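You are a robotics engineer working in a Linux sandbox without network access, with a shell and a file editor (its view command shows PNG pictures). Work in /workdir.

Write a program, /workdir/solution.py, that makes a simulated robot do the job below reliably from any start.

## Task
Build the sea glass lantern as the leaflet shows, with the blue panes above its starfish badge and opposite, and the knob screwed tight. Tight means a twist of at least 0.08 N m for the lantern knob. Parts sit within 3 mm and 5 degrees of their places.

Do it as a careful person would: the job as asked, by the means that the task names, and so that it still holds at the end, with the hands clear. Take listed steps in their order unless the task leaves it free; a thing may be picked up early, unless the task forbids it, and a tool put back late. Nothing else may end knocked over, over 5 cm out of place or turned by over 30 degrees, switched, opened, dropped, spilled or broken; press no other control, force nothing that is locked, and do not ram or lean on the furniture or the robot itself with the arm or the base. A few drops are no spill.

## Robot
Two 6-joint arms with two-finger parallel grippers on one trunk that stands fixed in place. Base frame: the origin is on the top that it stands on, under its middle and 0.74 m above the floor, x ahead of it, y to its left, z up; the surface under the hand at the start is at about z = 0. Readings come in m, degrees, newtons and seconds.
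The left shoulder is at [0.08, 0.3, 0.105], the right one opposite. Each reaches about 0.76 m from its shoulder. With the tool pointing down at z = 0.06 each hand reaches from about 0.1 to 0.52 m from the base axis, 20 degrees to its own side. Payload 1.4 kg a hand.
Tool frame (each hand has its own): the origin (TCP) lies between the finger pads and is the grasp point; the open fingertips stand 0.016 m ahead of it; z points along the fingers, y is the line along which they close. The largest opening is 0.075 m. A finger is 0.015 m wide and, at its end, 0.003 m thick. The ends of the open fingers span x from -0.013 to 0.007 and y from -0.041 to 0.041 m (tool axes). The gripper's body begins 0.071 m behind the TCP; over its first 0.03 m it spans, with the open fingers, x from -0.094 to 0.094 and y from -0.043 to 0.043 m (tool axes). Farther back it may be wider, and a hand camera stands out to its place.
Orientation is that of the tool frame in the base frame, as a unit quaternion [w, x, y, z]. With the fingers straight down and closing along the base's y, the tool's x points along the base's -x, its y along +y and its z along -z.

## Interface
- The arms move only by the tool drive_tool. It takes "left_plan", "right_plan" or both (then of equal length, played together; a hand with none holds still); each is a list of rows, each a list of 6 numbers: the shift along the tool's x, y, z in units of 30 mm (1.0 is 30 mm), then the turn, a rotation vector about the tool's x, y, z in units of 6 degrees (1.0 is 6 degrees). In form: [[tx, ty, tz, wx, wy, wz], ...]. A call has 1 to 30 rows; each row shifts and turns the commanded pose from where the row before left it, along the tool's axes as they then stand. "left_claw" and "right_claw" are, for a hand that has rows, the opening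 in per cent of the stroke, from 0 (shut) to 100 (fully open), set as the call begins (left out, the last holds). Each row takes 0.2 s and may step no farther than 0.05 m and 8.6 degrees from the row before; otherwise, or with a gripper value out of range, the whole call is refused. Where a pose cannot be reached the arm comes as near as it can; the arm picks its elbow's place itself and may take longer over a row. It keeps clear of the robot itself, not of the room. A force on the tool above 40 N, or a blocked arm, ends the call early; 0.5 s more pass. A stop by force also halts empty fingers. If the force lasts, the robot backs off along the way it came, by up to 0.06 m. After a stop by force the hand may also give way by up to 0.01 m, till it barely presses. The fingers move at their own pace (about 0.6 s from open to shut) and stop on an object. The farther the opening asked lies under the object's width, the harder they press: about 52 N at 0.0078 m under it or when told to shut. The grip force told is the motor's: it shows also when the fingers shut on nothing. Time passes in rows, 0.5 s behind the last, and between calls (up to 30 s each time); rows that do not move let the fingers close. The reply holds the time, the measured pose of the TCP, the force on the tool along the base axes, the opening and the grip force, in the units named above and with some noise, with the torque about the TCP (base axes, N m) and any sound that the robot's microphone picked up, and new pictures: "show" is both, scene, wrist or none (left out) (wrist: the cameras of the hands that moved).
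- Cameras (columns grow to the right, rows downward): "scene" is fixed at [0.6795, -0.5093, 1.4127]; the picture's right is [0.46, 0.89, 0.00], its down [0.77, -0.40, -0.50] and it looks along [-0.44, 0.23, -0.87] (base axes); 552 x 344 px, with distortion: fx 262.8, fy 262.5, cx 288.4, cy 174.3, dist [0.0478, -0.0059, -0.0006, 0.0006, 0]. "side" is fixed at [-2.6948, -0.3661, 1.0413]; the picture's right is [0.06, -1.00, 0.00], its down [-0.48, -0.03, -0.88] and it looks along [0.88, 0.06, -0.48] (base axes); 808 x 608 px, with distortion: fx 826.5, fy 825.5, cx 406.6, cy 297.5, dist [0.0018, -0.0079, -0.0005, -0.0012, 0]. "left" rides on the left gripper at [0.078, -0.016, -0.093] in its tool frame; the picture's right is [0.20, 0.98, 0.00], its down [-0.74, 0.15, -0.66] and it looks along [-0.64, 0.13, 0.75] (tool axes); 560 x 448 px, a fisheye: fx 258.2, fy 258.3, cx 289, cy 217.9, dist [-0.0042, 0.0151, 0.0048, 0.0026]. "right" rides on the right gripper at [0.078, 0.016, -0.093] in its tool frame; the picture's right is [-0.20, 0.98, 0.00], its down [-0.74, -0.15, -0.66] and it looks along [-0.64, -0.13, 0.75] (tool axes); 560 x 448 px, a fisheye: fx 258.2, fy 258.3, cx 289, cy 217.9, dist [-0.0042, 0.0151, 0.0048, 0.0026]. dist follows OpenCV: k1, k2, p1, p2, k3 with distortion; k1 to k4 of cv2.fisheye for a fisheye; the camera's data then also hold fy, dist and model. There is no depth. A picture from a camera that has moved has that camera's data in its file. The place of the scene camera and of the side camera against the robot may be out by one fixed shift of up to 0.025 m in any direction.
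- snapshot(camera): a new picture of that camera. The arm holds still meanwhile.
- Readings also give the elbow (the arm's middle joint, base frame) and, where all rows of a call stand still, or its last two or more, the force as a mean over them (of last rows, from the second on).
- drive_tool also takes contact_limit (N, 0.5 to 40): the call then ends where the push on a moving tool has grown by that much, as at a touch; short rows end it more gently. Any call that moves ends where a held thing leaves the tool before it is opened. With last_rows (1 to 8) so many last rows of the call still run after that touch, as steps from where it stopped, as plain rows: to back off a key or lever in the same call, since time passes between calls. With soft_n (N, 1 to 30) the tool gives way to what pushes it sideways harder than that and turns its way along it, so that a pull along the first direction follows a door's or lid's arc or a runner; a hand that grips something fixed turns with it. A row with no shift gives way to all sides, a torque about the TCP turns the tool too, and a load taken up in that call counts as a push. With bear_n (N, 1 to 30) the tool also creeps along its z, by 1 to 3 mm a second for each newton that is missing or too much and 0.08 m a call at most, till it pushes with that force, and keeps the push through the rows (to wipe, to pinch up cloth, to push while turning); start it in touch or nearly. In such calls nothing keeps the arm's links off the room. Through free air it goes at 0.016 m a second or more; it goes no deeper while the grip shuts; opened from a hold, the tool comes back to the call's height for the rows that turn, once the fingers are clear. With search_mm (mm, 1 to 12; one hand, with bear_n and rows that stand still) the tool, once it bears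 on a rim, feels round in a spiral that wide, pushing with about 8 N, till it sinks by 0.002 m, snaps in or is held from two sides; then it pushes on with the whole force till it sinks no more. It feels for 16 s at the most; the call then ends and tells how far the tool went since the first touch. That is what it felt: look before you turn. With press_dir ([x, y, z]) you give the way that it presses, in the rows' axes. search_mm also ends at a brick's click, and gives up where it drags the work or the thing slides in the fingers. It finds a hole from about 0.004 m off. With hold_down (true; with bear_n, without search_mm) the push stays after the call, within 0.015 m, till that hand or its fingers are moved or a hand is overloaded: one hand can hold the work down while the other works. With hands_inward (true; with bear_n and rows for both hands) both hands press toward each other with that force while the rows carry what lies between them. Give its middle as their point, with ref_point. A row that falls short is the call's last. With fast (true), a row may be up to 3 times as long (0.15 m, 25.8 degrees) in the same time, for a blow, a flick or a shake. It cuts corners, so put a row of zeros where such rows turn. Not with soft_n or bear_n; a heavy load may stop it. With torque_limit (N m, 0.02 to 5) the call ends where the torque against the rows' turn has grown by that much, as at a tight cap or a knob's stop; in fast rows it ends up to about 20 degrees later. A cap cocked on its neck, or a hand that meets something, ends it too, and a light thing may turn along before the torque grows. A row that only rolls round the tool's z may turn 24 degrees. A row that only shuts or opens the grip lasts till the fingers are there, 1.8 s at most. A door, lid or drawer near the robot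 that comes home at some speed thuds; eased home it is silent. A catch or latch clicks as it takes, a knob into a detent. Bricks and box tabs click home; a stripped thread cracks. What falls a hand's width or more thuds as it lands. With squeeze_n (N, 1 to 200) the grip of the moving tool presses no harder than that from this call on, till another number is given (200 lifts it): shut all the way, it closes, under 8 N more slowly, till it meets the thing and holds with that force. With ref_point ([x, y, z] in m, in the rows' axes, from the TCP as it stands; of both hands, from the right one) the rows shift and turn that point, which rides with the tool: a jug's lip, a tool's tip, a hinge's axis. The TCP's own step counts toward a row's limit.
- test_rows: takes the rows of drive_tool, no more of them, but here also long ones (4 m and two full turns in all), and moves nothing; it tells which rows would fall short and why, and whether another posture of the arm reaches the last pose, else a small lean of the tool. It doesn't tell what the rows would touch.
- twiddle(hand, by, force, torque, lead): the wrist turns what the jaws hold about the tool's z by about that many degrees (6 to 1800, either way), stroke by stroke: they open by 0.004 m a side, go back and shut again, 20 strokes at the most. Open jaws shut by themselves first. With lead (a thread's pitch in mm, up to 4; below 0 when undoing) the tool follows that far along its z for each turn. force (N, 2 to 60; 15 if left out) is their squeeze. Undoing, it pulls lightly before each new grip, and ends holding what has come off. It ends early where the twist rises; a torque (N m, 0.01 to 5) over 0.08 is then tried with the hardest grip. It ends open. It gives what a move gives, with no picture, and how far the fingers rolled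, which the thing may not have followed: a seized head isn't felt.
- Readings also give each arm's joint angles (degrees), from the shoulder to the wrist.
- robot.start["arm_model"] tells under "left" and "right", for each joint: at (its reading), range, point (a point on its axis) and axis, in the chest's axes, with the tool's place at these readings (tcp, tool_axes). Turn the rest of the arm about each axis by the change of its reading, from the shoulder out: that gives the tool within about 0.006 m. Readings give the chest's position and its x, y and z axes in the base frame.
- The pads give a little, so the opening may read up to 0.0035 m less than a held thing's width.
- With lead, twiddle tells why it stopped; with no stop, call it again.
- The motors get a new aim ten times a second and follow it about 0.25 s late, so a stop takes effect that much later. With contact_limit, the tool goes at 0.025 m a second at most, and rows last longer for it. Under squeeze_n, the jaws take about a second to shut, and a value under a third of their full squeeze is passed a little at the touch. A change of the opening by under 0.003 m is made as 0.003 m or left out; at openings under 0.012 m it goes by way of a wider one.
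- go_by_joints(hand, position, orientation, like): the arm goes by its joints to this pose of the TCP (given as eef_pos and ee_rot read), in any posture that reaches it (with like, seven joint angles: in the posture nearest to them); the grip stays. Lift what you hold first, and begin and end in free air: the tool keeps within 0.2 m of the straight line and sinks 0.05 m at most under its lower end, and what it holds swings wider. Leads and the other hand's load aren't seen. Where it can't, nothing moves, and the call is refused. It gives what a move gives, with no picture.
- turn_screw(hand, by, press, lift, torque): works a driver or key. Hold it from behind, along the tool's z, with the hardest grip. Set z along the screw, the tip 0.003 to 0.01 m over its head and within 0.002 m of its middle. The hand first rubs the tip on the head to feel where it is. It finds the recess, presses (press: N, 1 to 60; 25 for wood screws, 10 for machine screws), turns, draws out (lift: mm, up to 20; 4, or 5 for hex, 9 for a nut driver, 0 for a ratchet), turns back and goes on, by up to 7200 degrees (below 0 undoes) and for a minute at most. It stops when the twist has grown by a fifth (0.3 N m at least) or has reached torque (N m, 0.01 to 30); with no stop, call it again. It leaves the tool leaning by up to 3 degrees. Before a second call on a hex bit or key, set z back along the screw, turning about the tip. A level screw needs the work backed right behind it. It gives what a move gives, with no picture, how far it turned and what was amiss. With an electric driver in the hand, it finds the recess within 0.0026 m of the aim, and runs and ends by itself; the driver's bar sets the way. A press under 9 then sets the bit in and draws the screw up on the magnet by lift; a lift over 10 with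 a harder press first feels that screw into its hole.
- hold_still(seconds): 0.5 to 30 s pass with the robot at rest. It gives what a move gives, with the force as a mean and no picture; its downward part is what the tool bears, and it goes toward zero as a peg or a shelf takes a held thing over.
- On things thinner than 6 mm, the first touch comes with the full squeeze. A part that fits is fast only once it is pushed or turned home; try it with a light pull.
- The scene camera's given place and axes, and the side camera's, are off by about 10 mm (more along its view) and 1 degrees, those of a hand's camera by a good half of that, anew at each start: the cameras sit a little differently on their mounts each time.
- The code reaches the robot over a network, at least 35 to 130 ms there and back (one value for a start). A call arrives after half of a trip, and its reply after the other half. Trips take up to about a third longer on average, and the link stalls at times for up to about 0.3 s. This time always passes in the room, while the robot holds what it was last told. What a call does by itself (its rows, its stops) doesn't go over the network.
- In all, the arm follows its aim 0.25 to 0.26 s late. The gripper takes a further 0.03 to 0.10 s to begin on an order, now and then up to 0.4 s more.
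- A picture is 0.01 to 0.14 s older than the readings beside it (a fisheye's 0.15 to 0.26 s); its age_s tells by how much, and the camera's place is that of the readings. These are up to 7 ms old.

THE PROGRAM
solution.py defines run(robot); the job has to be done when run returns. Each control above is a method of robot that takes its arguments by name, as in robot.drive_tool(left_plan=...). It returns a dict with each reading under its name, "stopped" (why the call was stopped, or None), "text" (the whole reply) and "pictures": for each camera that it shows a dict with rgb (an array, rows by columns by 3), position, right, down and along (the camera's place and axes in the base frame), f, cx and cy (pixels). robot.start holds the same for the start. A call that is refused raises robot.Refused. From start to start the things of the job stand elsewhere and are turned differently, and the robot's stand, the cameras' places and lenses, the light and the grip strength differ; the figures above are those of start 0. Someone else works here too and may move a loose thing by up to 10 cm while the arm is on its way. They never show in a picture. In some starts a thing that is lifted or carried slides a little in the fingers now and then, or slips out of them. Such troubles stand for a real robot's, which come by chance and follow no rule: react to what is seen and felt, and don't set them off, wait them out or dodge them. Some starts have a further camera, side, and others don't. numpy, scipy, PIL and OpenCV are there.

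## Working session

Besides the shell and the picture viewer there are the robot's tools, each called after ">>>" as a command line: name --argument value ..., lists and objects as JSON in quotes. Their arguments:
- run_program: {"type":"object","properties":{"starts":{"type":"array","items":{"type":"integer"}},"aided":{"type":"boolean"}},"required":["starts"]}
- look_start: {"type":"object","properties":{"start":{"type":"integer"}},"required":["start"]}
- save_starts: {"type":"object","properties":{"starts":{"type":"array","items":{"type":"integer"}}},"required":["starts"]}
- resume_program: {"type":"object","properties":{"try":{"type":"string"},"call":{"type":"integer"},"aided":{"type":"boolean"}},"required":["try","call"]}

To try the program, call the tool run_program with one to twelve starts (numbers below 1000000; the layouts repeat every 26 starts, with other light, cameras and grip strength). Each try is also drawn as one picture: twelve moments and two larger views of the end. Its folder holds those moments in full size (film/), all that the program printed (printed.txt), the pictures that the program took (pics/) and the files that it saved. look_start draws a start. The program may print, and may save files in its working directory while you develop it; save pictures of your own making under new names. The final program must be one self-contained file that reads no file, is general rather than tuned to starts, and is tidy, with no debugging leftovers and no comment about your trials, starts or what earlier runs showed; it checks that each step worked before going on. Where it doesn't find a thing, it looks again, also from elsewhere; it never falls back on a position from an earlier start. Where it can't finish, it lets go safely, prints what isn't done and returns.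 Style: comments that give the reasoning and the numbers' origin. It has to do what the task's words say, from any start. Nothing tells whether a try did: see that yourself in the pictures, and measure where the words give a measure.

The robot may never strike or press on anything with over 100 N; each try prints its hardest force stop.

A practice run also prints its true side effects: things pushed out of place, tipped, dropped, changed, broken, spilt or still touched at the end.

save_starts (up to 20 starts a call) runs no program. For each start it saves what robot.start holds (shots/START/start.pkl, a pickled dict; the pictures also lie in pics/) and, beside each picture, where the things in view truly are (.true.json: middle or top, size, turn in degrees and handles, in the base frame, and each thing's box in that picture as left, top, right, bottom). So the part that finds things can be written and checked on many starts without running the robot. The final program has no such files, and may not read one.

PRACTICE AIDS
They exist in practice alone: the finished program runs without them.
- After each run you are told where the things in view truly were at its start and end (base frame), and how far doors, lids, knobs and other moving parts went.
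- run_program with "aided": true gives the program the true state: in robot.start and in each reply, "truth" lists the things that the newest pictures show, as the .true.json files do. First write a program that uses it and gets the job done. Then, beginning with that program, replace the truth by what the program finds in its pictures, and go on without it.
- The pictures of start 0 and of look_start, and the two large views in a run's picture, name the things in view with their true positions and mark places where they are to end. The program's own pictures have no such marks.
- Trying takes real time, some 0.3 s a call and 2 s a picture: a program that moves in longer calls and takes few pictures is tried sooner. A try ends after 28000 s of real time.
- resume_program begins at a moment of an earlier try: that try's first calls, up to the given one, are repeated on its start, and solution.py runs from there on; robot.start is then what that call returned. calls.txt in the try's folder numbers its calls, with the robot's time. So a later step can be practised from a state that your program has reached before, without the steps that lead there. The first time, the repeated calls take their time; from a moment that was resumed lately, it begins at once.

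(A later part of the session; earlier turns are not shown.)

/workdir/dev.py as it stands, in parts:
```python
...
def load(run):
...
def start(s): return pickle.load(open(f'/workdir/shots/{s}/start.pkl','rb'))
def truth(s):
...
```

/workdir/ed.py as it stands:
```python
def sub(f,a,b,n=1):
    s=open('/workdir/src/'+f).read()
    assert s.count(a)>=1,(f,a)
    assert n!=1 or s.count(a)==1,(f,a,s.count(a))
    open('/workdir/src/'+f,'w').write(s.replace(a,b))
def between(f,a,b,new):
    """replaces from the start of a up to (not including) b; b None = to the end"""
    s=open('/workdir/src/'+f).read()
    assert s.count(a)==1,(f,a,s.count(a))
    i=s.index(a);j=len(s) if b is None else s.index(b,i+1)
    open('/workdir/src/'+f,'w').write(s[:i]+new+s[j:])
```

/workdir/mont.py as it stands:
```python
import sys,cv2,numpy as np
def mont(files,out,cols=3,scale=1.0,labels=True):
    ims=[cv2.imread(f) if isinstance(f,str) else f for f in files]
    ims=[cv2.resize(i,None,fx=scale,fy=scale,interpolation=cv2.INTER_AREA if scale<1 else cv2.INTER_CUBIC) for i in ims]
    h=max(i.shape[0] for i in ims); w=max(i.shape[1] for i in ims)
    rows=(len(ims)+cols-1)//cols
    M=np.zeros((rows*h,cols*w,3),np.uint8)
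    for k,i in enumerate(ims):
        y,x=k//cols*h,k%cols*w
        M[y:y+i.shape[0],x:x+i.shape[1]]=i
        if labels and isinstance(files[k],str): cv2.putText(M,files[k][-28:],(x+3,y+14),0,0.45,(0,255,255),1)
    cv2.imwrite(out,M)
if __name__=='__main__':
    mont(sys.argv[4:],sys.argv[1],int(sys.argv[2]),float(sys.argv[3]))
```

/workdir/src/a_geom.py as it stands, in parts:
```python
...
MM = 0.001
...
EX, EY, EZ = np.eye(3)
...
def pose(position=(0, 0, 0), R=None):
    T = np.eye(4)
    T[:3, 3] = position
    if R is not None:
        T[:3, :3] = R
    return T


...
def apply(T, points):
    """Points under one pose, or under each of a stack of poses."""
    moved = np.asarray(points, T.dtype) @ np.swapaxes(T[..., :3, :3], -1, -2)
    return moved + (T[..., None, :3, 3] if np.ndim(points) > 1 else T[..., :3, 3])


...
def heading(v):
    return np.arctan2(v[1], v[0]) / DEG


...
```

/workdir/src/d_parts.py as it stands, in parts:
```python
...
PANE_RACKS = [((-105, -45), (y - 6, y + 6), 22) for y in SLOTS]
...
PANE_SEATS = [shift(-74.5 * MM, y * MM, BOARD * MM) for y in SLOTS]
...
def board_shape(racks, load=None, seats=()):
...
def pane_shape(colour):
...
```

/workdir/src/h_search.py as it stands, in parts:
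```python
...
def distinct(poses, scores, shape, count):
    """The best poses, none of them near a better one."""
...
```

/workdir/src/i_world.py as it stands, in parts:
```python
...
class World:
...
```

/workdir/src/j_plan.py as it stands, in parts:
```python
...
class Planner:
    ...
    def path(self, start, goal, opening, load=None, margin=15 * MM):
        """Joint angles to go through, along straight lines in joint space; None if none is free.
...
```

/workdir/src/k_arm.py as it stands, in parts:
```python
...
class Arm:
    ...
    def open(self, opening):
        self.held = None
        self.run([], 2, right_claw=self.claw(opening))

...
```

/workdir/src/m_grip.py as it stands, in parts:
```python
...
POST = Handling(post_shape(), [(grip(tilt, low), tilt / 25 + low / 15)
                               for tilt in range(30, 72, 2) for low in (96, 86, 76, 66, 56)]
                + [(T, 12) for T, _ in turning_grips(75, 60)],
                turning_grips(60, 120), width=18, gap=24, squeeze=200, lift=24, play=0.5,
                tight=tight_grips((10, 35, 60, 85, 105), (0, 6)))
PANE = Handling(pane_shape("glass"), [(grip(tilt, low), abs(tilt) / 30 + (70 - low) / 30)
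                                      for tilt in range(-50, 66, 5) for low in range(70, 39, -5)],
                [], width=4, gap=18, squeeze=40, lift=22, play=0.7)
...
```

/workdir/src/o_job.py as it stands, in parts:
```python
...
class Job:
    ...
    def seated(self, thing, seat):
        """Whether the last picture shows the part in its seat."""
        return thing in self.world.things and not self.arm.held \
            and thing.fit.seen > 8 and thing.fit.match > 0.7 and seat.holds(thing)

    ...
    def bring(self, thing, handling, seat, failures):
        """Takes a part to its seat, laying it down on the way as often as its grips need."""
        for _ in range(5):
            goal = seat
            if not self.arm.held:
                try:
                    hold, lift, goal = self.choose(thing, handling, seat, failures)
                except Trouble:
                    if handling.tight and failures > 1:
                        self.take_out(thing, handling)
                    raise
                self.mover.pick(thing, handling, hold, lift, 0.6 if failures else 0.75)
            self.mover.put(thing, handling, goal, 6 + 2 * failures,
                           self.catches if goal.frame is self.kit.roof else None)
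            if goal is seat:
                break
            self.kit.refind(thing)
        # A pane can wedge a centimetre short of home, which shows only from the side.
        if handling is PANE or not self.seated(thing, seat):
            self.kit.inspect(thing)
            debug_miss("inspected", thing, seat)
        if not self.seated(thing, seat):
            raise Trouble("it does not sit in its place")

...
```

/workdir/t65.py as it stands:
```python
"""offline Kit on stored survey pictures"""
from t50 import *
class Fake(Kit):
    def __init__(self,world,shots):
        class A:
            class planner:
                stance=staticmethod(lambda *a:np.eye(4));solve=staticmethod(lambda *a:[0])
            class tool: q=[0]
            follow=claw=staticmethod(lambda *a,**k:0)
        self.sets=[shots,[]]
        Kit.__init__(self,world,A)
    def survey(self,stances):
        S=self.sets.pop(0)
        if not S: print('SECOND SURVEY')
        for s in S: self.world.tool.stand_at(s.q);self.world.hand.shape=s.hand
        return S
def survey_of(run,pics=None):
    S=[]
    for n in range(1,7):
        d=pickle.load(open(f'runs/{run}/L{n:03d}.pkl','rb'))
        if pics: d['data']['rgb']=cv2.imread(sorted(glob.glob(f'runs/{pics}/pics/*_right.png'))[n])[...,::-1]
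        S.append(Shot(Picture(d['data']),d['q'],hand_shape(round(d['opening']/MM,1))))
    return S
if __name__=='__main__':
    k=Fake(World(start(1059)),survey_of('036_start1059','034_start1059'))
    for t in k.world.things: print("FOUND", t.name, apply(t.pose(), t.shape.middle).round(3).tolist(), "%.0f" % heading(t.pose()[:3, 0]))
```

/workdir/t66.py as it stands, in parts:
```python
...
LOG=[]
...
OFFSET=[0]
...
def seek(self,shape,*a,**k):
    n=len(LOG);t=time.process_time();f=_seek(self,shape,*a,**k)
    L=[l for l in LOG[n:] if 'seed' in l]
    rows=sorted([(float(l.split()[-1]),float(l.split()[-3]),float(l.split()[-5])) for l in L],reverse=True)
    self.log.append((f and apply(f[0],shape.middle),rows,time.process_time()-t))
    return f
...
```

```bash
cd /workdir && cat /tmp/a0.txt /tmp/a1.txt | cut -c1-260
```

```text
032_start208 1  base 0 m0.91 w1.4 t1| leafl 19 m1.00 w4.0 t9| roof 4 m0.90 w6.3 t2| topfr 1 m0.98 w8.4 t2| paneb BAD149 m0.78 w2.6 t9| postb 3 m0.85 w6.1 t10| holdr 4 m0.91 w3.4 t3| candl 5 m0.97 w5.8 t3| knob 5 m0.98 w6.7 t3|
032_start211 1  base 0 m0.93 w4.0 t1| leafl BAD39 m0.95 w4.8 t9| roof 3 m0.93 w8.0 t2| topfr 3 m0.99 w10.3 t2| paneb 3 m0.88 w5.2 t10| postb 3 m0.93 w8.0 t2| holdr 3 m0.93 w3.4 t3| candl 2 m1.00 w5.1 t3| knob 4 m0.89 w3.6 t3|
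032_start218 1  base 0 m0.90 w3.1 t1| leafl 10 m0.99 w4.3 t9| roof 1 m0.90 w6.9 t2| topfr 2 m0.93 w7.1 t2| paneb 0 m0.85 w4.0 t11| postb 1 m0.84 w6.2 t12| holdr 1 m0.90 w3.3 t3| candl 1 m0.97 w4.9 t3| knob 1 m0.85 w2.7 t3|
032_start224 1  base 0 m0.93 w4.1 t1| leafl 10 m0.97 w4.6 t9| roof 0 m0.95 w8.9 t2| topfr 2 m0.98 w9.1 t2| paneb 2 m0.90 w5.6 t10| postb 2 m0.94 w9.9 t10| holdr 2 m0.95 w4.0 t3| candl 1 m0.97 w5.2 t3| knob 2 m0.99 w7.3 t3|
032_start227 1  base 0 m0.88 w3.4 t1| leafl BAD109 m0.98 w4.6 t9| roof 0 m0.85 w6.0 t2| topfr 2 m0.95 w7.0 t2| paneb 2 m0.84 w4.3 t9| postb 1 m0.81 w5.3 t11| holdr 0 m0.92 w3.2 t3| candl 2 m0.95 w3.4 t3| knob 4 m0.88 w2.7 t3|
032_start230 1  base 0 m0.95 w4.0 t1| leafl BAD122 m0.94 w4.5 t9| roof 4 m0.91 w7.7 t2| topfr 3 m0.98 w10.7 t2| paneb 3 m0.90 w5.7 t10| postb 4 m0.87 w6.4 t11| holdr 3 m0.95 w4.1 t3| candl 4 m1.00 w3.5 t3| knob 3 m0.99 w6.0 t3|
033_start210 1  base 0 m0.92 w4.2 t1| leafl BAD106 m0.99 w5.0 t9| roof 2 m0.92 w7.9 t2| topfr 1 m0.98 w9.5 t2| paneb 1 m0.86 w4.8 t10| postb 1 m0.89 w7.6 t10| holdr 1 m0.92 w3.4 t3| candl 2 m0.99 w5.0 t3| knob 1 m0.98 w5.6 t3|
033_start214 1  base 0 m0.93 w3.5 t1| leafl BAD58 m0.98 w5.0 t9| roof 5 m0.95 w8.7 t2| topfr 4 m0.97 w9.4 t2| paneb 5 m0.87 w5.0 t10| postb 4 m0.91 w8.9 t11| holdr 4 m0.94 w3.9 t3| candl 3 m0.97 w5.8 t3| knob 4 m0.99 w5.4 t3|
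033_start216 1  base 0 m0.89 w3.1 t1| leafl BAD49 m0.99 w4.5 t9| roof 2 m0.88 w6.0 t2| topfr 3 m0.93 w7.0 t2| paneb 3 m0.80 w3.2 t10| postb 3 m0.82 w5.3 t11| holdr 1 m0.94 w3.4 t3| candl 1 m0.93 w4.9 t3| knob 9 m0.96 w4.2 t3|
033_start220 1  base 0 m0.90 w3.2 t1| leafl BAD109 m0.97 w4.6 t10| roof 5 m0.88 w6.8 t2| topfr 7 m0.97 w8.3 t2| paneb 8 m0.81 w3.3 t10| postb 8 m0.84 w6.1 t11| holdr 8 m0.90 w3.2 t3| candl 6 m0.95 w4.3 t3| knob 8 m0.97 w5.4 t3|
033_start222 1  base 0 m0.91 w3.7 t1| leafl 22 m0.97 w4.2 t10| roof 3 m0.92 w7.6 t2| topfr 1 m0.96 w7.1 t2| paneb 2 m0.86 w4.6 t9| postb 2 m0.89 w7.8 t11| holdr 2 m0.90 w3.2 t3| candl 1 m0.97 w4.3 t3| knob 3 m0.97 w5.0 t3|
033_start225 1  base 0 m0.89 w2.7 t1| leafl 29 m0.99 w4.5 t10| roof 2 m0.89 w6.4 t2| topfr 3 m0.96 w8.8 t2| paneb 4 m0.86 w3.3 t10| postb 3 m0.85 w6.7 t11| holdr 4 m0.91 w3.1 t3| candl 2 m0.97 w4.9 t3| knob 2 m0.97 w6.1 t3|
036_start1050 1  base 0 m0.90 w2.6 t1| leafl 12 m0.98 w4.7 t9| roof 1 m0.93 w7.8 t2| topfr 1 m0.95 w8.3 t2| paneb 1 m0.89 w5.5 t10| postb 1 m0.91 w8.6 t11| holdr 1 m0.91 w3.2 t3| candl 0 m0.98 w5.8 t3| knob 1 m0.87 w3.3 t3|
036_start1059 1  base 0 m0.88 w2.9 t1| leafl BAD108 m0.99 w4.8 t9| roof 1 m0.84 w5.3 t2| topfr 3 m0.94 w7.0 t2| paneb 2 m0.83 w4.0 t10| postb 3 m0.80 w4.7 t11| holdr 1 m0.90 w3.0 t3| candl 3 m0.94 w3.2 t3| knob 1 m0.87 w2.7 t3|
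032_start209 1  base 0 m0.91 w3.3 t1| leafl 26 m0.99 w4.1 t10| roof 1 m0.91 w7.3 t2| topfr 2 m0.97 w8.2 t2| paneb 3 m0.87 w4.6 t10| postb 3 m0.86 w6.9 t11| holdr 2 m0.88 w3.0 t3| candl 2 m0.96 w4.4 t3| knob 2 m0.97 w7.4 t3|
032_start212 1  base 0 m0.94 w4.5 t1| leafl 9 m0.96 w4.3 t9| roof 2 m0.89 w7.1 t2| topfr 2 m0.98 w10.8 t2| paneb 3 m0.87 w5.4 t10| postb 3 m0.84 w5.9 t11| holdr 8 m0.95 w2.1 t3| candl 2 m0.92 w4.0 t3| knob 2 m0.98 w5.3 t3|
032_start219 1  base 0 m0.90 w3.0 t1| leafl BAD70 m0.99 w4.7 t10| roof 3 m0.92 w7.8 t2| topfr 2 m0.98 w10.6 t2| paneb 3 m0.86 w4.7 t10| postb 3 m0.87 w6.6 t11| holdr 3 m0.92 w3.4 t3| candl 4 m0.96 w5.3 t3| knob 3 m0.98 w5.3 t3|
032_start226 1  base 0 m0.93 w3.9 t1| leafl BAD63 m0.97 w4.7 t9| roof 5 m0.92 w7.8 t2| topfr 6 m0.98 w8.8 t2| paneb 6 m0.87 w4.7 t9| postb 8 m0.87 w7.0 t11| holdr 8 m0.99 w4.5 t3| candl 4 m0.98 w5.5 t3| knob 5 m0.98 w5.0 t3|
032_start228 1  base 0 m0.92 w3.5 t1| leafl BAD56 m0.98 w5.0 t10| roof 1 m0.92 w7.9 t2| topfr 1 m0.97 w8.7 t2| paneb 1 m0.86 w4.9 t10| postb 0 m0.87 w7.2 t11| holdr 1 m0.93 w3.7 t3| candl 1 m0.95 w5.2 t3| knob 2 m0.99 w4.8 t3|
032_start233 1  base 0 m0.93 w3.9 t1| leafl 18 m0.97 w4.4 t10| roof 9 m0.93 w7.3 t2| topfr 8 m0.97 w8.4 t2| paneb 10 m0.90 w5.4 t9| postb 10 m0.91 w8.5 t10| holdr 9 m0.93 w3.3 t3| candl 9 m0.96 w3.4 t3| knob 6 m0.99 w7.3 t3|
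033_start213 1  base 0 m0.92 w3.2 t1| leafl 14 m0.97 w4.0 t10| roof 1 m0.92 w6.7 t2| topfr 1 m0.97 w8.6 t2| paneb 1 m0.88 w4.8 t10| postb 1 m0.89 w7.3 t12| holdr 1 m0.90 w3.0 t3| candl 1 m0.99 w4.7 t3| knob 3 m0.98 w5.9 t3|
033_start215 1  base 0 m0.91 w3.6 t1| leafl 19 m0.98 w4.3 t9| roof 4 m0.90 w7.9 t2| topfr 3 m0.99 w10.7 t2| paneb 3 m0.88 w5.2 t11| postb 4 m0.88 w7.9 t12| holdr 3 m0.94 w4.1 t3| candl 5 m0.95 w4.5 t3| knob 3 m1.00 w5.5 t3|
033_start217 1  base 0 m0.93 w4.4 t1| leafl BAD61 m0.97 w4.5 t10| roof 4 m0.94 w8.2 t2| topfr 2 m0.97 w9.7 t2| paneb 3 m0.86 w4.6 t10| postb 3 m0.90 w7.7 t11| holdr 2 m0.93 w3.4 t3| candl 2 m0.98 w5.7 t3| knob 3 m0.99 w6.4 t3|
033_start221 1  base 0 m0.93 w4.4 t1| leafl BAD40 m0.98 w5.0 t10| roof 1 m0.93 w7.9 t2| topfr 1 m0.98 w8.4 t2| paneb 0 m0.89 w4.6 t10| postb 1 m0.92 w8.3 t11| holdr 1 m0.89 w2.7 t3| candl 1 m0.99 w4.6 t3| knob 1 m0.99 w6.2 t3|
033_start223 1  base 0 m0.94 w4.0 t1| leafl BAD56 m0.98 w4.5 t9| roof 4 m0.94 w8.6 t2| topfr 4 m0.98 w8.3 t2| paneb 5 m0.90 w4.9 t10| postb 5 m0.92 w8.4 t11| holdr 4 m0.92 w3.5 t3| candl 3 m0.98 w4.4 t3| knob 4 m0.99 w7.6 t3|
033_start244 1  base 0 m0.92 w3.9 t1| leafl 11 m0.97 w4.1 t10| roof 1 m0.93 w7.8 t2| topfr 1 m0.94 w7.1 t2| paneb 2 m0.87 w4.6 t10| postb 1 m0.89 w7.2 t12| holdr 2 m0.90 w3.3 t3| candl 0 m0.96 w4.8 t3| knob 1 m0.87 w2.9 t3|
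036_start1059 1  base 0 m0.88 w2.6 t1| leafl BAD105 m0.99 w4.9 t10| roof 3 m0.83 w5.5 t2| topfr 5 m0.94 w7.6 t2| paneb 3 m0.84 w4.3 t10| postb 4 m0.81 w5.2 t11| holdr 3 m0.95 w3.3 t3| candl 5 m0.97 w3.4 t3| knob 8 m0.89 w2.7 t3|
036_start1050 1  base 0 m0.90 w2.6 t1| leafl 12 m0.99 w4.7 t10| roof 1 m0.92 w7.4 t2| topfr 1 m0.95 w8.2 t2| paneb 1 m0.91 w5.9 t10| postb 1 m0.92 w8.7 t11| holdr 1 m0.92 w3.3 t3| candl 0 m0.98 w5.9 t3| knob 1 m0.84 w3.1 t3|
```

```bash
cd /workdir && cat > t69.py <<'EOF'
from t66 import *
import dev
run='032_start208'
for seed in (0,1,2):
    OFFSET[0]=seed;LOG.clear()
    _s=dev.search
    def spy(views,shape,grid,aslant,guesses):
        r=list(_s(views,shape,grid,aslant,guesses))
        if shape.rough==4: print([(apply(T,shape.middle)[:2].round(3).tolist(),round(heading(T[:3,0])),round(float(sc),2)) for T,sc,_ in r])
        return r
    dev.search=spy
    s=int(run.split('start')[1]);w=World(start(s));w.log=[];k=Fake(w,survey_of(run));dev.search=_s
    print(run,seed)
    for t in w.things:
        if t.name in('pane board','base'): print('  ',t.name,apply(t.pose(),t.shape.middle),'%.0f'%heading(t.pose()[:3,0]))
    print('   ',w.log[4][1])
print([t for t in truth(208) if 'pane' in t['name']][-3:])
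EOF
export OMP_NUM_THREADS=1 OPENBLAS_NUM_THREADS=1; timeout 560 python t69.py; python mont.py v/a.jpg 3 0.5 runs/032_start208/L00[1-6].jpg
```

```text
[([0.237, 0.003], -45, 0.29), ([0.136, 0.121], 132, 0.2), ([0.184, -0.03], -55, 0.18), ([0.282, 0.056], -28, 0.16), ([0.156, 0.047], -158, 0.14), ([0.324, 0.133], 3, 0.13)]
[([0.57, -0.334], -44, 0.26), ([0.698, -0.468], 134, 0.16), ([0.253, -0.004], -136, 0.11), ([0.619, -0.274], -67, 0.1), ([0.77, -0.413], 150, 0.09)]
032_start208 0
   base [ 0.386 -0.179  0.019] -45
   pane board [0.235 0.002 0.011] -46
    [(4.11, 0.84, 0.29), (2.28, 0.78, 0.2), (0.78, 0.59, 0.18), (0.49, 0.52, 0.16), (0.33, 0.49, 0.13), (0.25, 0.44, 0.14)]
[([0.138, 0.114], 134, 0.23), ([0.219, -0.003], -58, 0.18), ([0.28, 0.061], -27, 0.18), ([0.32, 0.117], -22, 0.15), ([0.158, 0.052], -153, 0.14), ([0.56, -0.355], 142, 0.14)]
[([0.569, -0.337], -45, 0.25), ([0.698, -0.474], 133, 0.17), ([0.738, -0.401], -173, 0.11), ([0.488, -0.438], -37, 0.11), ([0.623, -0.231], -104, 0.1), ([0.748, -0.321], -114, 0.09)]
032_start208 1
   base [ 0.389 -0.18   0.019] -46
   pane board [0.136 0.111 0.011] 134
    [(2.58, 0.78, 0.23), (0.96, 0.59, 0.14), (0.86, 0.59, 0.18), (0.7, 0.56, 0.18), (0.52, 0.53, 0.15), (0.22, 0.42, 0.14)]
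[([0.247, -0.003], -47, 0.28), ([0.146, 0.105], 133, 0.18), ([0.288, 0.044], -44, 0.17), ([0.563, -0.395], 160, 0.14), ([0.173, 0.049], -178, 0.14), ([0.199, 0.15], 124, 0.14)]
[([0.571, -0.349], -46, 0.23), ([0.717, -0.48], 142, 0.17), ([0.663, -0.523], 137, 0.13), ([0.246, 0.006], -47, 0.12), ([0.588, -0.435], 44, 0.11), ([0.762, -0.407], 162, 0.1)]
032_start208 2
   base [ 0.392 -0.188  0.019] -47
   pane board [ 0.247 -0.002  0.011] -47
    [(4.05, 0.84, 0.28), (1.92, 0.77, 0.18), (1.11, 0.64, 0.17), (0.97, 0.59, 0.14), (0.56, 0.56, 0.14), (0.42, 0.51, 0.14)]
[{'name': 'green mosaic pane', 'centre': [0.214, 0.078, 0.055], 'size': [0.085, 0.004, 0.094], 'yaw': -45.0, 'tilt': 0, 'foot_top_z': [0.008, 0.102], 'box': [11, -50, 99, 58]}, {'name': 'blue mosaic pane', 'centre': [0.174, 0.038, 0.055], 'size': [0.085, 0.004, 0.094], 'yaw': -45.0, 'tilt': 0, 'foot_top_z': [0.008, 0.102]}, {'name': 'lantern pane board', 'centre': [0.246, 0.006, 0.011], 'size': [0.26, 0.24, 0.022], 'yaw': -45.0, 'tilt': 0, 'foot_top_z': [0.0, 0.022], 'box': [-8, -78, 198, 199]}]
```

View /workdir/v/a.jpg

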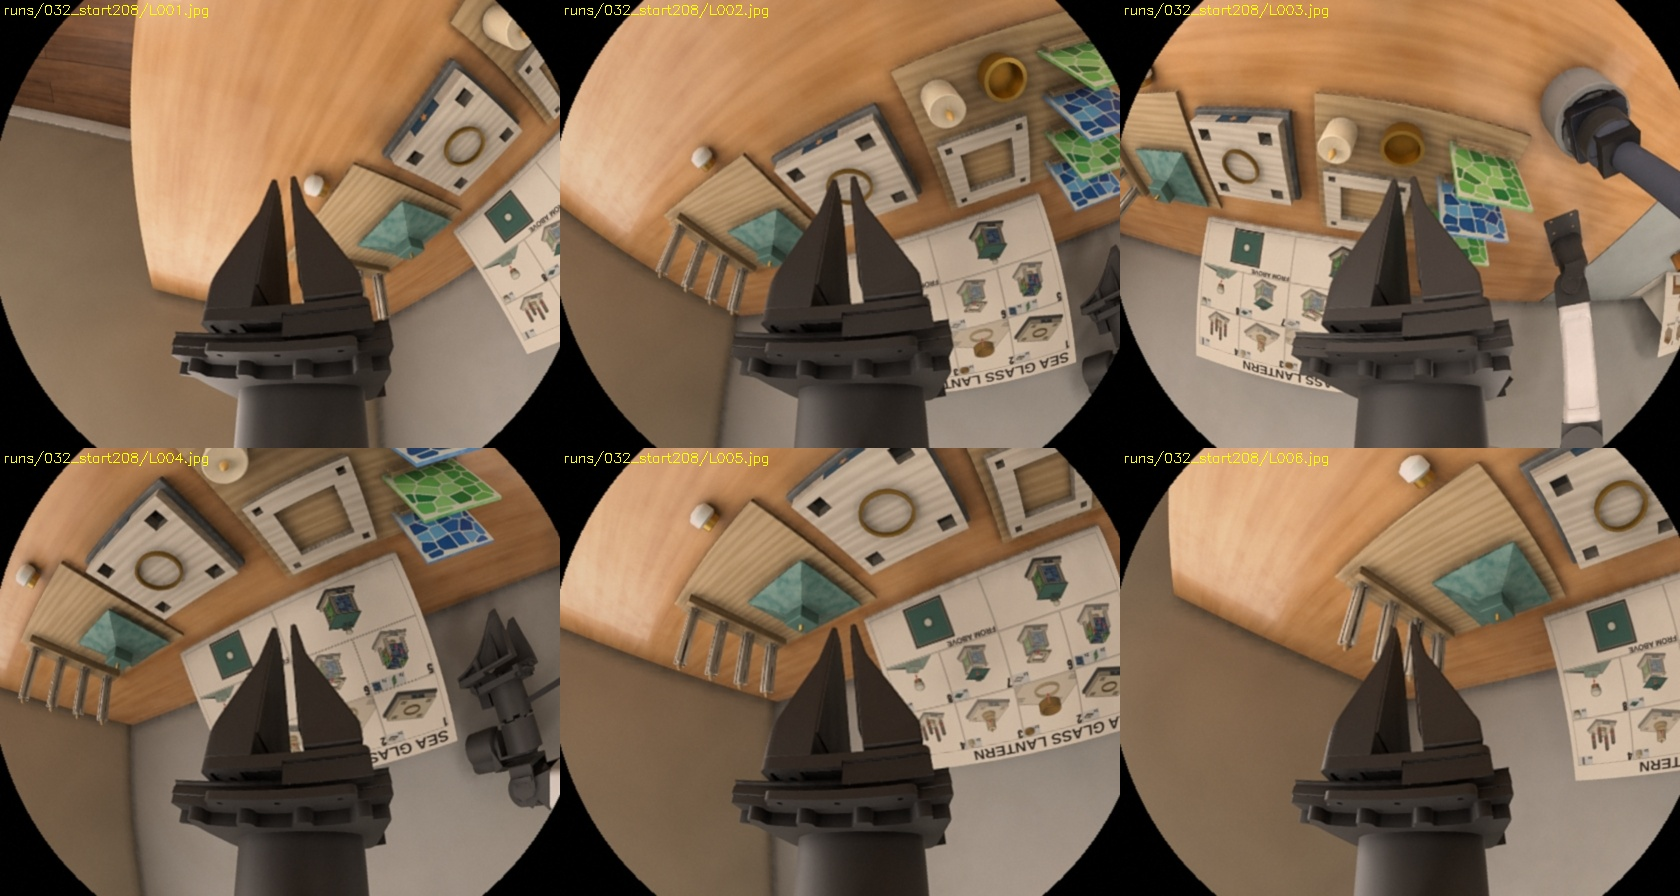

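```bash
cd /workdir && python - <<'EOF'
from ed import *
between('h_search.py','def distinct(','def grid_step','''def distinct(poses, scores, shape, count):
    """The best poses, none of them near a better one in place, in lean or, if that tells, in heading."""
    arms = shape.radius * np.array([0 * EZ, EZ / 2, EX * (shape.period == 360)])
    marks, apart = apply(poses, shape.middle + arms), min(shape.radius / 3, 25 * MM)
    left, chosen = np.argsort(-scores), []
    while len(left) and len(chosen) < count:
        chosen.append(left[0])
        left = left[np.linalg.norm(marks[left] - marks[left[0]], axis=2).max(1) > apart]
    return poses[chosen], scores[chosen]


''')
EOF
cat > t70.py <<'EOF'
"""pane board search only, on cached worlds: python t70.py part n seeds..."""
from t66 import *
import dev,copy
class Stop(Exception): pass
def cached(run,pics):
    f=f'/tmp/w_{run}_{pics}.pkl'
    if not os.path.exists(f):
        OFFSET[0]=0;w=World(start(int(run.split('start')[1])));w.log=[]
        class F(Fake):
            def find_board(self,*a): raise Stop(self.shots)
        try: F(w,survey_of(run,pics))
        except Stop as e: pickle.dump((w,e.args[0]),open(f,'wb'))
    return pickle.load(open(f,'rb'))
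if __name__=='__main__':
    runs=[(os.path.basename(r),None) for r in sorted(glob.glob('runs/03[236]_*'))]+[('036_start1059','034_start1059'),('036_start1050','034_start1050')]
    part,n=int(sys.argv[1]),int(sys.argv[2])
    for run,pics in runs[part::n]:
        w,shots=cached(run,pics);out=''
        for seed in map(int,sys.argv[3:]):
            OFFSET[0]=seed;sh=board_shape(PANE_RACKS,pane_shape('glass'),PANE_SEATS)
            f=w.seek(sh,shots);r=w.log[-1]
            out+=' | %s %4.0f m%.2f w%.1f (%.1f)'%((r[0][:2]*1000).round(),heading(f[0][:3,0]),r[1][0][1],r[1][0][0],r[1][1][0])
        print(run,out,flush=True)
EOF
export OMP_NUM_THREADS=1 OPENBLAS_NUM_THREADS=1
(python t70.py 0 2 1 2 3 > /tmp/a0.txt 2>&1 & python t70.py 1 2 1 2 3 > /tmp/a1.txt 2>&1; wait); cat /tmp/a0.txt /tmp/a1.txt | cut -c1-260
```

```text
Still running in the background as job /tmp/bash_jobs.1000/24331b57f54d (pid 18621).
```

```bash
cd /workdir && cat src/n_move.py
```

```text
# ----------------------------------------------------------------------------------------------
# Picking up and putting in. Nothing is forced: the soft wrist would let a pushed part turn in the
# pads, so each part is lined up by sight, and its progress downward tells whether it goes in.
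# ----------------------------------------------------------------------------------------------

# Where a part is tried if it does not go in, in steps of 2.5 times its play.
PROBES = np.array([(0, 0), (0, 0), (1, 0), (-1, 0), (0, 1), (0, -1), (1, 1), (-1, -1), (1, -1), (-1, 1)])


class Mover:
    def __init__(self, world, arm):
        self.world, self.arm, self.planner = world, arm, arm.planner

    def aside(self, hand, opening):
        """The roomiest straight way for the open hand, from this pose out into free air: poses
        7.5 mm apart, the last one's joint angles, and the least room on the way."""
        planner, best, choice = self.planner, -np.inf, None
        obstacles = planner.obstacles()
        back, distances = -hand[:3, 2], 7.5 * MM * np.arange(1, 15)
        for k, way in enumerate((back, unit(back + EZ), EZ, unit(back + unit(back * (1, 1, 0))))):
            poses = np.array([shift(*way * distance) @ hand for distance in distances])
            q, reached = planner.solve(poses)
            room = np.where(reached, planner.clearance(q, opening, obstacles), -1)
            least = np.minimum.accumulate(room)
            worth = np.minimum(least, 5 * MM) + 0.3 * np.minimum(room, 20 * MM) \
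                - 0.02 * np.abs(distances - 45 * MM) - 0.2 * MM * k
            end = 3 + worth[3:].argmax()
            if worth[end] > best:
                best, choice = worth[end], (poses[:end + 1], q[end], least[end])
        return choice

    def confirm(self, thing, least):
        self.arm.look(*self.world.carriers(thing) or [thing])      # a rack moves with its board
        if thing.fit.seen > 8 and thing.fit.match < least:
            raise Trouble(f"the {thing.name} is not where it was")

    def centre(self, hand):
        """Makes up for what friction has left of a move to this pose of the hand."""
        pads = apply(self.world.tool.pose(), 6 * MM * EZ)      # their middle is ahead of the TCP
        miss = apply(hand, 6 * MM * EZ) - pads
        debug("grip miss", miss / MM)
        if np.linalg.norm(miss) > 8 * MM:
            raise Trouble("something is in the hand's way")
        if np.abs(miss).max() > 1.5 * MM:
            self.arm.nudge(pads, miss, rest=1)

    def reach(self, thing, handling, hold, least=0.75):
        """Brings the open fingers round a thing, with two looks on the way."""
        arm = self.arm
        arm.travel(self.aside(thing.pose() @ hold, handling.open)[1], handling.open, rest=3, show="wrist")
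        self.confirm(thing, least)
        way, _, room = self.aside(thing.pose() @ hold, handling.open)
        if room < 0:
            raise Trouble(f"no room for the fingers at the {thing.name}")
        arm.slide(way[2], rest=3, show="wrist")
        self.confirm(thing, least)
        arm.slide(thing.pose() @ hold, 6 * MM, rest=2)
        self.centre(thing.pose() @ hold)

    def clasp(self, thing, handling, squeeze):
        self.arm.shut(squeeze)
        # The pads give, so the opening reads up to 3.5 mm under the width.
        if not max(handling.width - 5 * MM, handling.width / 2) < self.arm.opening < handling.width + 3 * MM:
            raise Trouble(f"the fingers did not close on the {thing.name}")

    def pick(self, thing, handling, hold, lift, least):
        arm, world = self.arm, self.world
        self.reach(thing, handling, hold, least)
        self.clasp(thing, handling, handling.squeeze)
        world.jostle(thing.parent)
        askew = spin(wrap(heading(hold[:3, 1]), 90))     # the pads turn it square with themselves
        thing.turn(askew)
        thing.hand_over(world.hand)
        arm.held, arm.grasp = thing, arm.opening
        thing.loosen(in_pads(thing, (0.6, 2, 0.6), (2, 0.5, 2)))
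        try:
            arm.slide(shift(z=lift) @ world.tool.pose(), 6 * MM, rest=3, show="wrist", touching=True)
        except Trouble:     # it may still be in its rack, which must not be dragged along
            arm.held = None
            thing.hand_over(None)
            raise
        # Once free, it lies midway between the pads, and flat faces lie flush with them.
        loose = 0.3 if thing.shape.period else 50
        thing.confine(world.hand, inv(hold) @ askew, in_pads(thing, (50, 0.2, 50), (loose, 50, loose)))
        arm.look()
        debug("in hand", to_twist(hold @ thing.local) / np.repeat([MM, DEG], 3), "opening", arm.opening)

    def hold(self, thing):
        """The hand in the axes of the thing that it holds."""
        return inv(self.world.hand.local @ thing.local)

    def over(self, thing, seat, offset, height):
        """The joint angles that hold the thing this far above where it is clear of its seat. The
        wrist stands as it must at the entry, so only the large joints are left to move."""
        hold = self.hold(thing)
        hand = seat.pose(*offset, seat.entry) @ hold
        q, reached = self.planner.solve(hand[None], leeway=5)
        if not reached[0]:
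            raise Trouble(f"the arm cannot hold the {thing.name} over its place")
        return self.planner.raised(self.planner.nearest(hand, q[0]), inv(hold)[:3, 3],
                                   seat.clear - seat.entry + height)

    def arrive(self, thing, handling, seat):
        """Carries the thing to above its seat, and returns the height at which to let go. The arm
        ends a long move up to 8 mm off. A slide in the fingers calls for a new plan."""
        for _ in range(3):
            cost, let_go = rate_seat(self.planner, thing, seat, handling, self.hold(thing)[None], 4)
            if not np.isfinite(cost.min()):
                raise Trouble(f"the {thing.name} cannot be put in as it is held")
            seat.local, hold = seat.local @ turns_of(thing.shape)[cost.argmin()], self.hold(thing)
            self.arm.travel(self.over(thing, seat, (0, 0), 20 * MM), rest=3, show="wrist")
            self.arm.look(*self.world.carriers(seat.frame))
            debug_miss("arrive", thing, seat)
            if np.abs(to_twist(inv(hold) @ self.hold(thing)) / np.repeat([MM, DEG], 3)).max() < 4:
                break
        group = [] if seat.frame is None else [seat.frame, *self.world.riders(seat.frame)]
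        seen = np.array([member.fit.seen for member in group])
        if seen.sum() > 20 and seen @ [member.fit.match for member in group] < 0.55 * seen.sum():
            raise Trouble(f"the {seat.frame.name} is not where it was")
        return let_go[cost.argmin(), 0]

    def nudge_to(self, thing, seat, spot):
        """Nudges the held thing toward a spot above its seat; returns what is left."""
        foot = thing.pose()[:3, 3]
        self.arm.nudge(foot, seat.pose(*spot)[:3, 3] - foot)
        debug_miss("nudge %.0f" % (spot[2] / MM), thing, seat)
        return seat.miss(thing) - spot

    def line_up(self, thing, handling, seat, offset):
        """Brings the held thing to 2 mm over the entry; False if something is in its way."""
        self.arm.follow([self.over(thing, seat, offset, 7 * MM)], 4 * MM, rest=3, show="wrist",
                        touching=True)
        self.arm.look(*self.world.carriers(seat.frame))
        debug_miss("hover", thing, seat)
        for height in sorted({seat.clear, seat.entry}, reverse=True):
            for count in range(4):
                miss = self.nudge_to(thing, seat, np.r_[offset, height + 2 * MM])
                if np.abs(miss[:2]).max() < handling.play and miss[2] < 1.2 * MM:
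                    break
                if count and miss[2] > 2.5 * MM:
                    return False
        return True

    def lower(self, thing, seat, offset, let_go):
        """Lowers the lined-up thing to the height at which to let go; False if it sticks."""
        for depth in (2 * MM, 6 * MM):
            if depth < seat.entry + 1 * MM:
                miss = self.nudge_to(thing, seat, np.r_[offset, seat.entry - depth])
                if miss[2] > 3 * MM or np.hypot(*miss[:2]) > 4 * MM:
                    return False
        # A long way has a check half way down. At the end the thing is aimed 1 mm too deep.
        way = seat.entry - let_go
        for height in [seat.entry - 25 * MM] * int(way > 40 * MM) + [let_go - 1 * MM]:
            self.arm.slide(seat.pose(z=height) @ self.hold(thing), 4 * MM, rest=3, show="wrist",
                           touching=True)
            self.world.jostle(seat.frame)
            self.arm.look()
            debug_miss("down %.0f" % (height / MM), thing, seat)
            miss = seat.miss(thing)
            if miss[2] - height > np.clip(way / 2, 4 * MM, 10 * MM) + 1 * MM \
                    or seat.entry and (np.hypot(*miss[:2]) > 5 * MM or seat.skew(thing) > 5):
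                return False
        return True

    def draw_out(self, thing, seat):
        self.world.jostle(seat.frame)
        if seat.miss(thing)[2] < seat.clear - 8 * MM:
            self.arm.slide(seat.pose(z=seat.clear + 2 * MM) @ self.hold(thing), 5 * MM, touching=True)

    def put(self, thing, handling, seat, trials=6, goes_in=None):
        """Puts the held thing into its seat, and draws the hand back."""
        let_go = self.arrive(thing, handling, seat)
        try:
            for offset in 2.5 * handling.play * PROBES[:trials]:
                debug("TRIAL", offset / MM)
                if self.line_up(thing, handling, seat, offset) \
                        and (goes_in or self.lower)(thing, seat, offset, let_go):
                    break
                self.draw_out(thing, seat)
            else:
                raise Trouble(f"the {thing.name} does not go in")
        except Trouble:
            if self.arm.held:
                self.draw_out(thing, seat)
                self.arm.follow([self.over(thing, seat, (0, 0), 15 * MM)], 4 * MM, touching=True)
            raise
        self.arm.open(handling.open)
        if seat.entry:
            thing.put(seat.frame, seat.local, slack(thing, 0.8, 0.8))
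        else:
            thing.hand_over(seat.frame)
            thing.loosen(slack(thing, 2, 2))
        self.withdraw()
        self.world.jostle(seat.frame)
        self.arm.look(thing)
        debug_miss("left", thing, seat)

    def withdraw(self):
        self.arm.slide(self.aside(self.world.tool.pose(), self.arm.opening)[0][-1], rest=3, show="wrist")
```

```bash
cd /workdir && python - <<'EOF'
from ed import *
sub('o_job.py',"""        # A pane can wedge a centimetre short of home, which shows only from the side.
        if handling is PANE or not self.seated(thing, seat):""","""        # A post or a pane can wedge a centimetre short of home, which shows only from the side.
        if handling in (POST, PANE) or not self.seated(thing, seat):""")
EOF
cat src/m_grip.py; grep -n "def vantages" -A32 src/j_plan.py
```

```text
# ----------------------------------------------------------------------------------------------
# Ways to hold each part, places to put it, and the choice among them.
# ----------------------------------------------------------------------------------------------

def grip(tilt, lowest, across=0.0):
    """The hand in a part's axes: closing along y round y = across, leaning by tilt, with the
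    fingers' lowest point at a height (mm)."""
    T = spin(180 - tilt, EY)
    tips = apply(T, MM * np.array([(7, 0, 16), (-13, 0, 16)]))
    return shift(-apply(T, (0, 0, 6 * MM))[0], across * MM, lowest * MM - tips[:, 2].min()) @ T


def turning_grips(height, most=165):
    """Grips for a part that is not upright: the fingers' ends close on its axis, at a height."""
    return [(shift(z=height * MM) @ spin(180 - tilt, EY) @ shift(2 * MM, 0, -10 * MM), 1)
            for tilt in range(-most, most + 1, 15)]


def tight_grips(heights, backs):
    """Grips for a part that has fallen into a tight spot: anywhere along it, and less deep."""
    return [(T @ shift(z=-back * MM), abs(height - np.mean(heights)) / 25 + back / 2)
            for height in heights for T, _ in turning_grips(height) for back in backs]


class Handling:
    """grips: (hand in the part's axes, cost); `turning` ones serve only to lay it down anew.
    width: of the part between the pads; gap: how much wider they open; squeeze (N); lift: how far
    it must go straight up to be free; play: how exactly it must meet its seat; tight: further
    grips, for which the fingers open less."""

    def __init__(self, shape, grips, turning, width, gap, squeeze, lift, play, tight=None):
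        balls = hand_probe(round(width) + 4)
        rows = [(T, cost, k < len(grips)) for k, (T, cost) in enumerate(grips + turning)
                if (shape.distance(apply(T, balls[:, :3])) > balls[:, 3] / 2).all()]
        self.grips, self.costs, self.final = map(np.array, zip(*rows))
        self.width, self.open, self.squeeze = width * MM, (width + gap) * MM, squeeze
        self.lift, self.play = lift * MM, play * MM
        self.tight = tight and Handling(shape, [], tight, width, 12, squeeze, lift, play)


# The widths and heights follow from the parts' shapes, and the lifts clear their racks. Grips
# that lean less, or lie nearer to where a part is pushed, cost less: it turns less in the pads.
HOLDER = Handling(holder_shape(), [(grip(tilt, low), abs(tilt) / 10 + (low - 8) / 2)
                                   for tilt in range(-30, 41, 10) for low in (8, 12)],
                  turning_grips(11), width=50, gap=18, squeeze=25, lift=15, play=0.6,
                  tight=tight_grips((11, 17), (0, 3)))
CANDLE = Handling(candle_shape(), [(grip(tilt, 23), abs(tilt) / 10) for tilt in range(-50, 61, 10)],
                  turning_grips(24), width=38, gap=26, squeeze=20, lift=15, play=0.7,
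                  tight=tight_grips((10, 21, 32), (0, 3)))
# The arm cannot hold the hand upright at the height of the posts' tops, so it leans.
POST = Handling(post_shape(), [(grip(tilt, low), tilt / 25 + low / 15)
                               for tilt in range(30, 72, 2) for low in (96, 86, 76, 66, 56)]
                + [(T, 12) for T, _ in turning_grips(75, 60)],
                turning_grips(60, 120), width=18, gap=24, squeeze=200, lift=24, play=0.5,
                tight=tight_grips((10, 35, 60, 85, 105), (0, 6)))
PANE = Handling(pane_shape("glass"), [(grip(tilt, low), abs(tilt) / 30 + (70 - low) / 30)
                                      for tilt in range(-50, 66, 5) for low in range(70, 39, -5)],
                [], width=4, gap=18, squeeze=40, lift=22, play=0.7)
FRAME = Handling(frame_shape(), [(grip(tilt, 1.5, PITCH * side), abs(tilt) / 15)
                                 for tilt in range(-30, 46, 5) for side in (-1, 1)],
                 [], width=24, gap=20, squeeze=50, lift=15, play=0.7)
ROOF = Handling(roof_shape(), [(grip(tilt, 36), abs(tilt) / 15) for tilt in range(-30, 56, 5)],
                [], width=35.8, gap=26, squeeze=40, lift=15, play=0.7)
KNOB = Handling(knob_shape(), [(grip(tilt, 9), abs(tilt - 35) / 15) for tilt in range(20, 66, 5)],
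                turning_grips(19), width=27.5, gap=26, squeeze=20, lift=15, play=0.6,
                tight=tight_grips((16, 22), (0, 3, 5)))


class Seat:
    """A part's pose in a frame (a thing; None: the table). In mm above that: entry, where it meets
    what guides it; clear, where it can touch nothing; drop, from where it may be left to fall."""

    def __init__(self, frame, local, entry=0.0, clear=0.0, drop=0.0):
        self.frame, self.local = frame, local
        self.entry, self.clear, self.drop = entry * MM, max(entry, clear) * MM, drop * MM

    def origin(self):
        return np.eye(4) if self.frame is None else self.frame.pose()

    def pose(self, x=0.0, y=0.0, z=0.0):
        return self.origin() @ shift(x, y, z) @ self.local

    def miss(self, thing, spot=(0, 0, 0)):
        """How far off a spot of a thing is, along the frame's axes."""
        return apply(inv(self.origin()) @ thing.pose(), spot) - apply(self.local, spot)

    def skew(self, thing):
        """By how many degrees a thing is turned out of the seat, as far as that shows."""
        R, period = (inv(self.pose()) @ thing.pose())[:3, :3], thing.shape.period
        return max(angle_between(R[:, 2], EZ), abs(wrap(heading(R[:, 0]), period)) if period else 0)

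    def holds(self, thing):
        """Within the task's 3 mm and 5 degrees. It cannot truly lie too deep, but a rounded rim
        makes it seem so."""
        miss = self.miss(thing, thing.shape.middle)
        miss[2] *= 1 if miss[2] > 0 else 0.3
        return np.linalg.norm(miss) < 2.8 * MM and self.skew(thing) < 5


def turns_of(shape):
    return np.array([spin(a) for a in np.arange(0, 360, shape.period or 15)])


def rate_grips(planner, thing, T, handling, grips, leeway, rise, more=0.0, drop=0.0):
    """The cost of each (turn, grip) for a part at pose T that also has to be carried straight up
    by `rise`, and by some `more` where it may lean; and the height, up to `drop`, at which the
    hand would let go. The leeway is in degrees at a joint's limit, and half as many mm."""
    hands = (T @ turns_of(thing.shape)[:, None] @ grips).reshape(-1, 4, 4)
    obstacles = planner.obstacles([thing])
    cost, let_go = np.full(len(hands), np.inf), np.zeros(len(hands))
    # The fingers have to point downward and close about level.
    left = np.flatnonzero((hands[:, 2, 2] < -0.2) & (np.abs(hands[:, 2, 1]) < 0.45))
    top, room, cramped = np.zeros((len(hands), 6)), np.zeros(len(hands)), np.zeros(len(hands))
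    if len(left):
        top[left], reached = planner.solve(shift(z=rise) @ hands[left], None, leeway)
        # Near its stretch the elbow opens by a degree for each millimetre.
        left = left[reached & (top[left, 2] > planner.limits[2, 0] - leeway + more / MM)]
        room[left] = planner.clearance(top[left], handling.width, obstacles)
        left = left[room[left] > (1 - leeway / 2) * MM]
    if len(left):       # the open hand should be able to come and go along its fingers
        q, reached = planner.solve(shift(z=drop + 10 * MM) @ hands[left] @ shift(z=-30 * MM), top[left])
        cramped[left] = ~reached | (planner.clearance(q, handling.open, obstacles) < 3 * MM)
    for height in np.arange(0, drop + MM, 10 * MM):
        if not len(left):
            break
        q, reached = planner.solve(shift(z=height) @ hands[left], top[left], leeway)
        gap = np.min([room[left]] + [planner.clearance(q, opening, obstacles)
                                     for opening in (handling.width, handling.open)], 0)
        spare = np.minimum(planner.spare(q), planner.spare(top[left]))
        # The arm's faults, some 5 degrees and 5 mm, should fit twice into what is spare. With the
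        # elbow bent less than 55 degrees the arm overshoots small steps by millimetres.
        own = 0.06 * np.maximum(10 - spare, 0) ** 2 + 0.06 * np.maximum(11 - gap / MM, 0) ** 2 \
            + 0.008 * np.maximum(55 - top[left, 2], 0) ** 2 + 0.15 * height / MM \
            + 0.002 * np.abs(q[:, 4:] - (90, 0)).sum(1) + 15 * np.abs(hands[left, 2, 1]) + 8 * cramped[left]
        better = reached & (gap > (1 - leeway / 2) * MM) & (own < cost[left])
        cost[left[better]], let_go[left[better]] = own[better], height
        left = left[~(reached & (gap > 4 * MM))]
    return cost.reshape(-1, len(grips)), let_go.reshape(-1, len(grips))


def rate_seat(planner, thing, seat, handling, grips, leeway=0.0):
    return rate_grips(planner, thing, seat.pose(), handling, grips, leeway,
                      seat.entry + 2 * MM, seat.clear - seat.entry + 2 * MM, seat.drop)
135:    def vantages(self, thing, opening, load=None):
136-        """Two postures from which the camera has a thing's place in sight, from different sides.
137-        That place lies ahead of the hand, where the fingers hide nothing."""
138-        middle = apply(thing.pose(), thing.shape.middle)
139-        back = 70 * MM + thing.shape.radius
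140-        poses = np.array([shift(*middle) @ spin(azimuth) @ spin(180 - tilt, EY) @ shift(-0.02, 0, -far)
141-                          for azimuth in range(0, 360, 20) for tilt in (0, 15, 30, 45, 60)
142-                          for far in (back, back + 0.05)])
143-        q, reached = self.solve(poses)
144-        q = q[reached]
145-        q = q[self.clearance(q, opening, self.obstacles(), load) > 20 * MM]
146-        if not len(q):
147-            return []
148-        eyes = (self.tool.pose_at(q) @ self.world.camera.local)[:, :3, 3]
149-        points = apply(thing.pose(), thing.shape.cloud[::len(thing.shape.cloud) // 40 + 1])
150-        others = [(shape, inv(T)) for shape, T in self.obstacles([thing, *self.world.riders(thing)])]
151-        hidden = [np.any([shape.hides(apply(T, eye), apply(T, points), -2 * MM) for shape, T in others], 0)
152-                  for eye in eyes]
153-        rays = middle - eyes
154-        worth = (1.05 - np.mean(hidden, -1)) / np.linalg.norm(rays, axis=1) * (1 - unit(rays)[:, 2])
155-        first = worth.argmax()
156-        apart = np.linalg.norm(unit(rays) - unit(rays[first]), axis=1)
157-        return [q[first], q[(worth * np.minimum(apart, 0.6)).argmax()]]
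158-
159-    def line(self, a, b, degrees=2.0):
160-        return np.linspace(a, b, int(np.abs(b - a).max() / degrees) + 2)
161-
162-    def path(self, start, goal, opening, load=None, margin=15 * MM):
163-        """Joint angles to go through, along straight lines in joint space; None if none is free.
164-        Near its ends a way needs only as much room as the ends have themselves."""
165-        obstacles = self.obstacles()
166-        ends = np.array([start, goal])
167-        tips = self.tool.pose_at(ends)[:, :3, 3]
```

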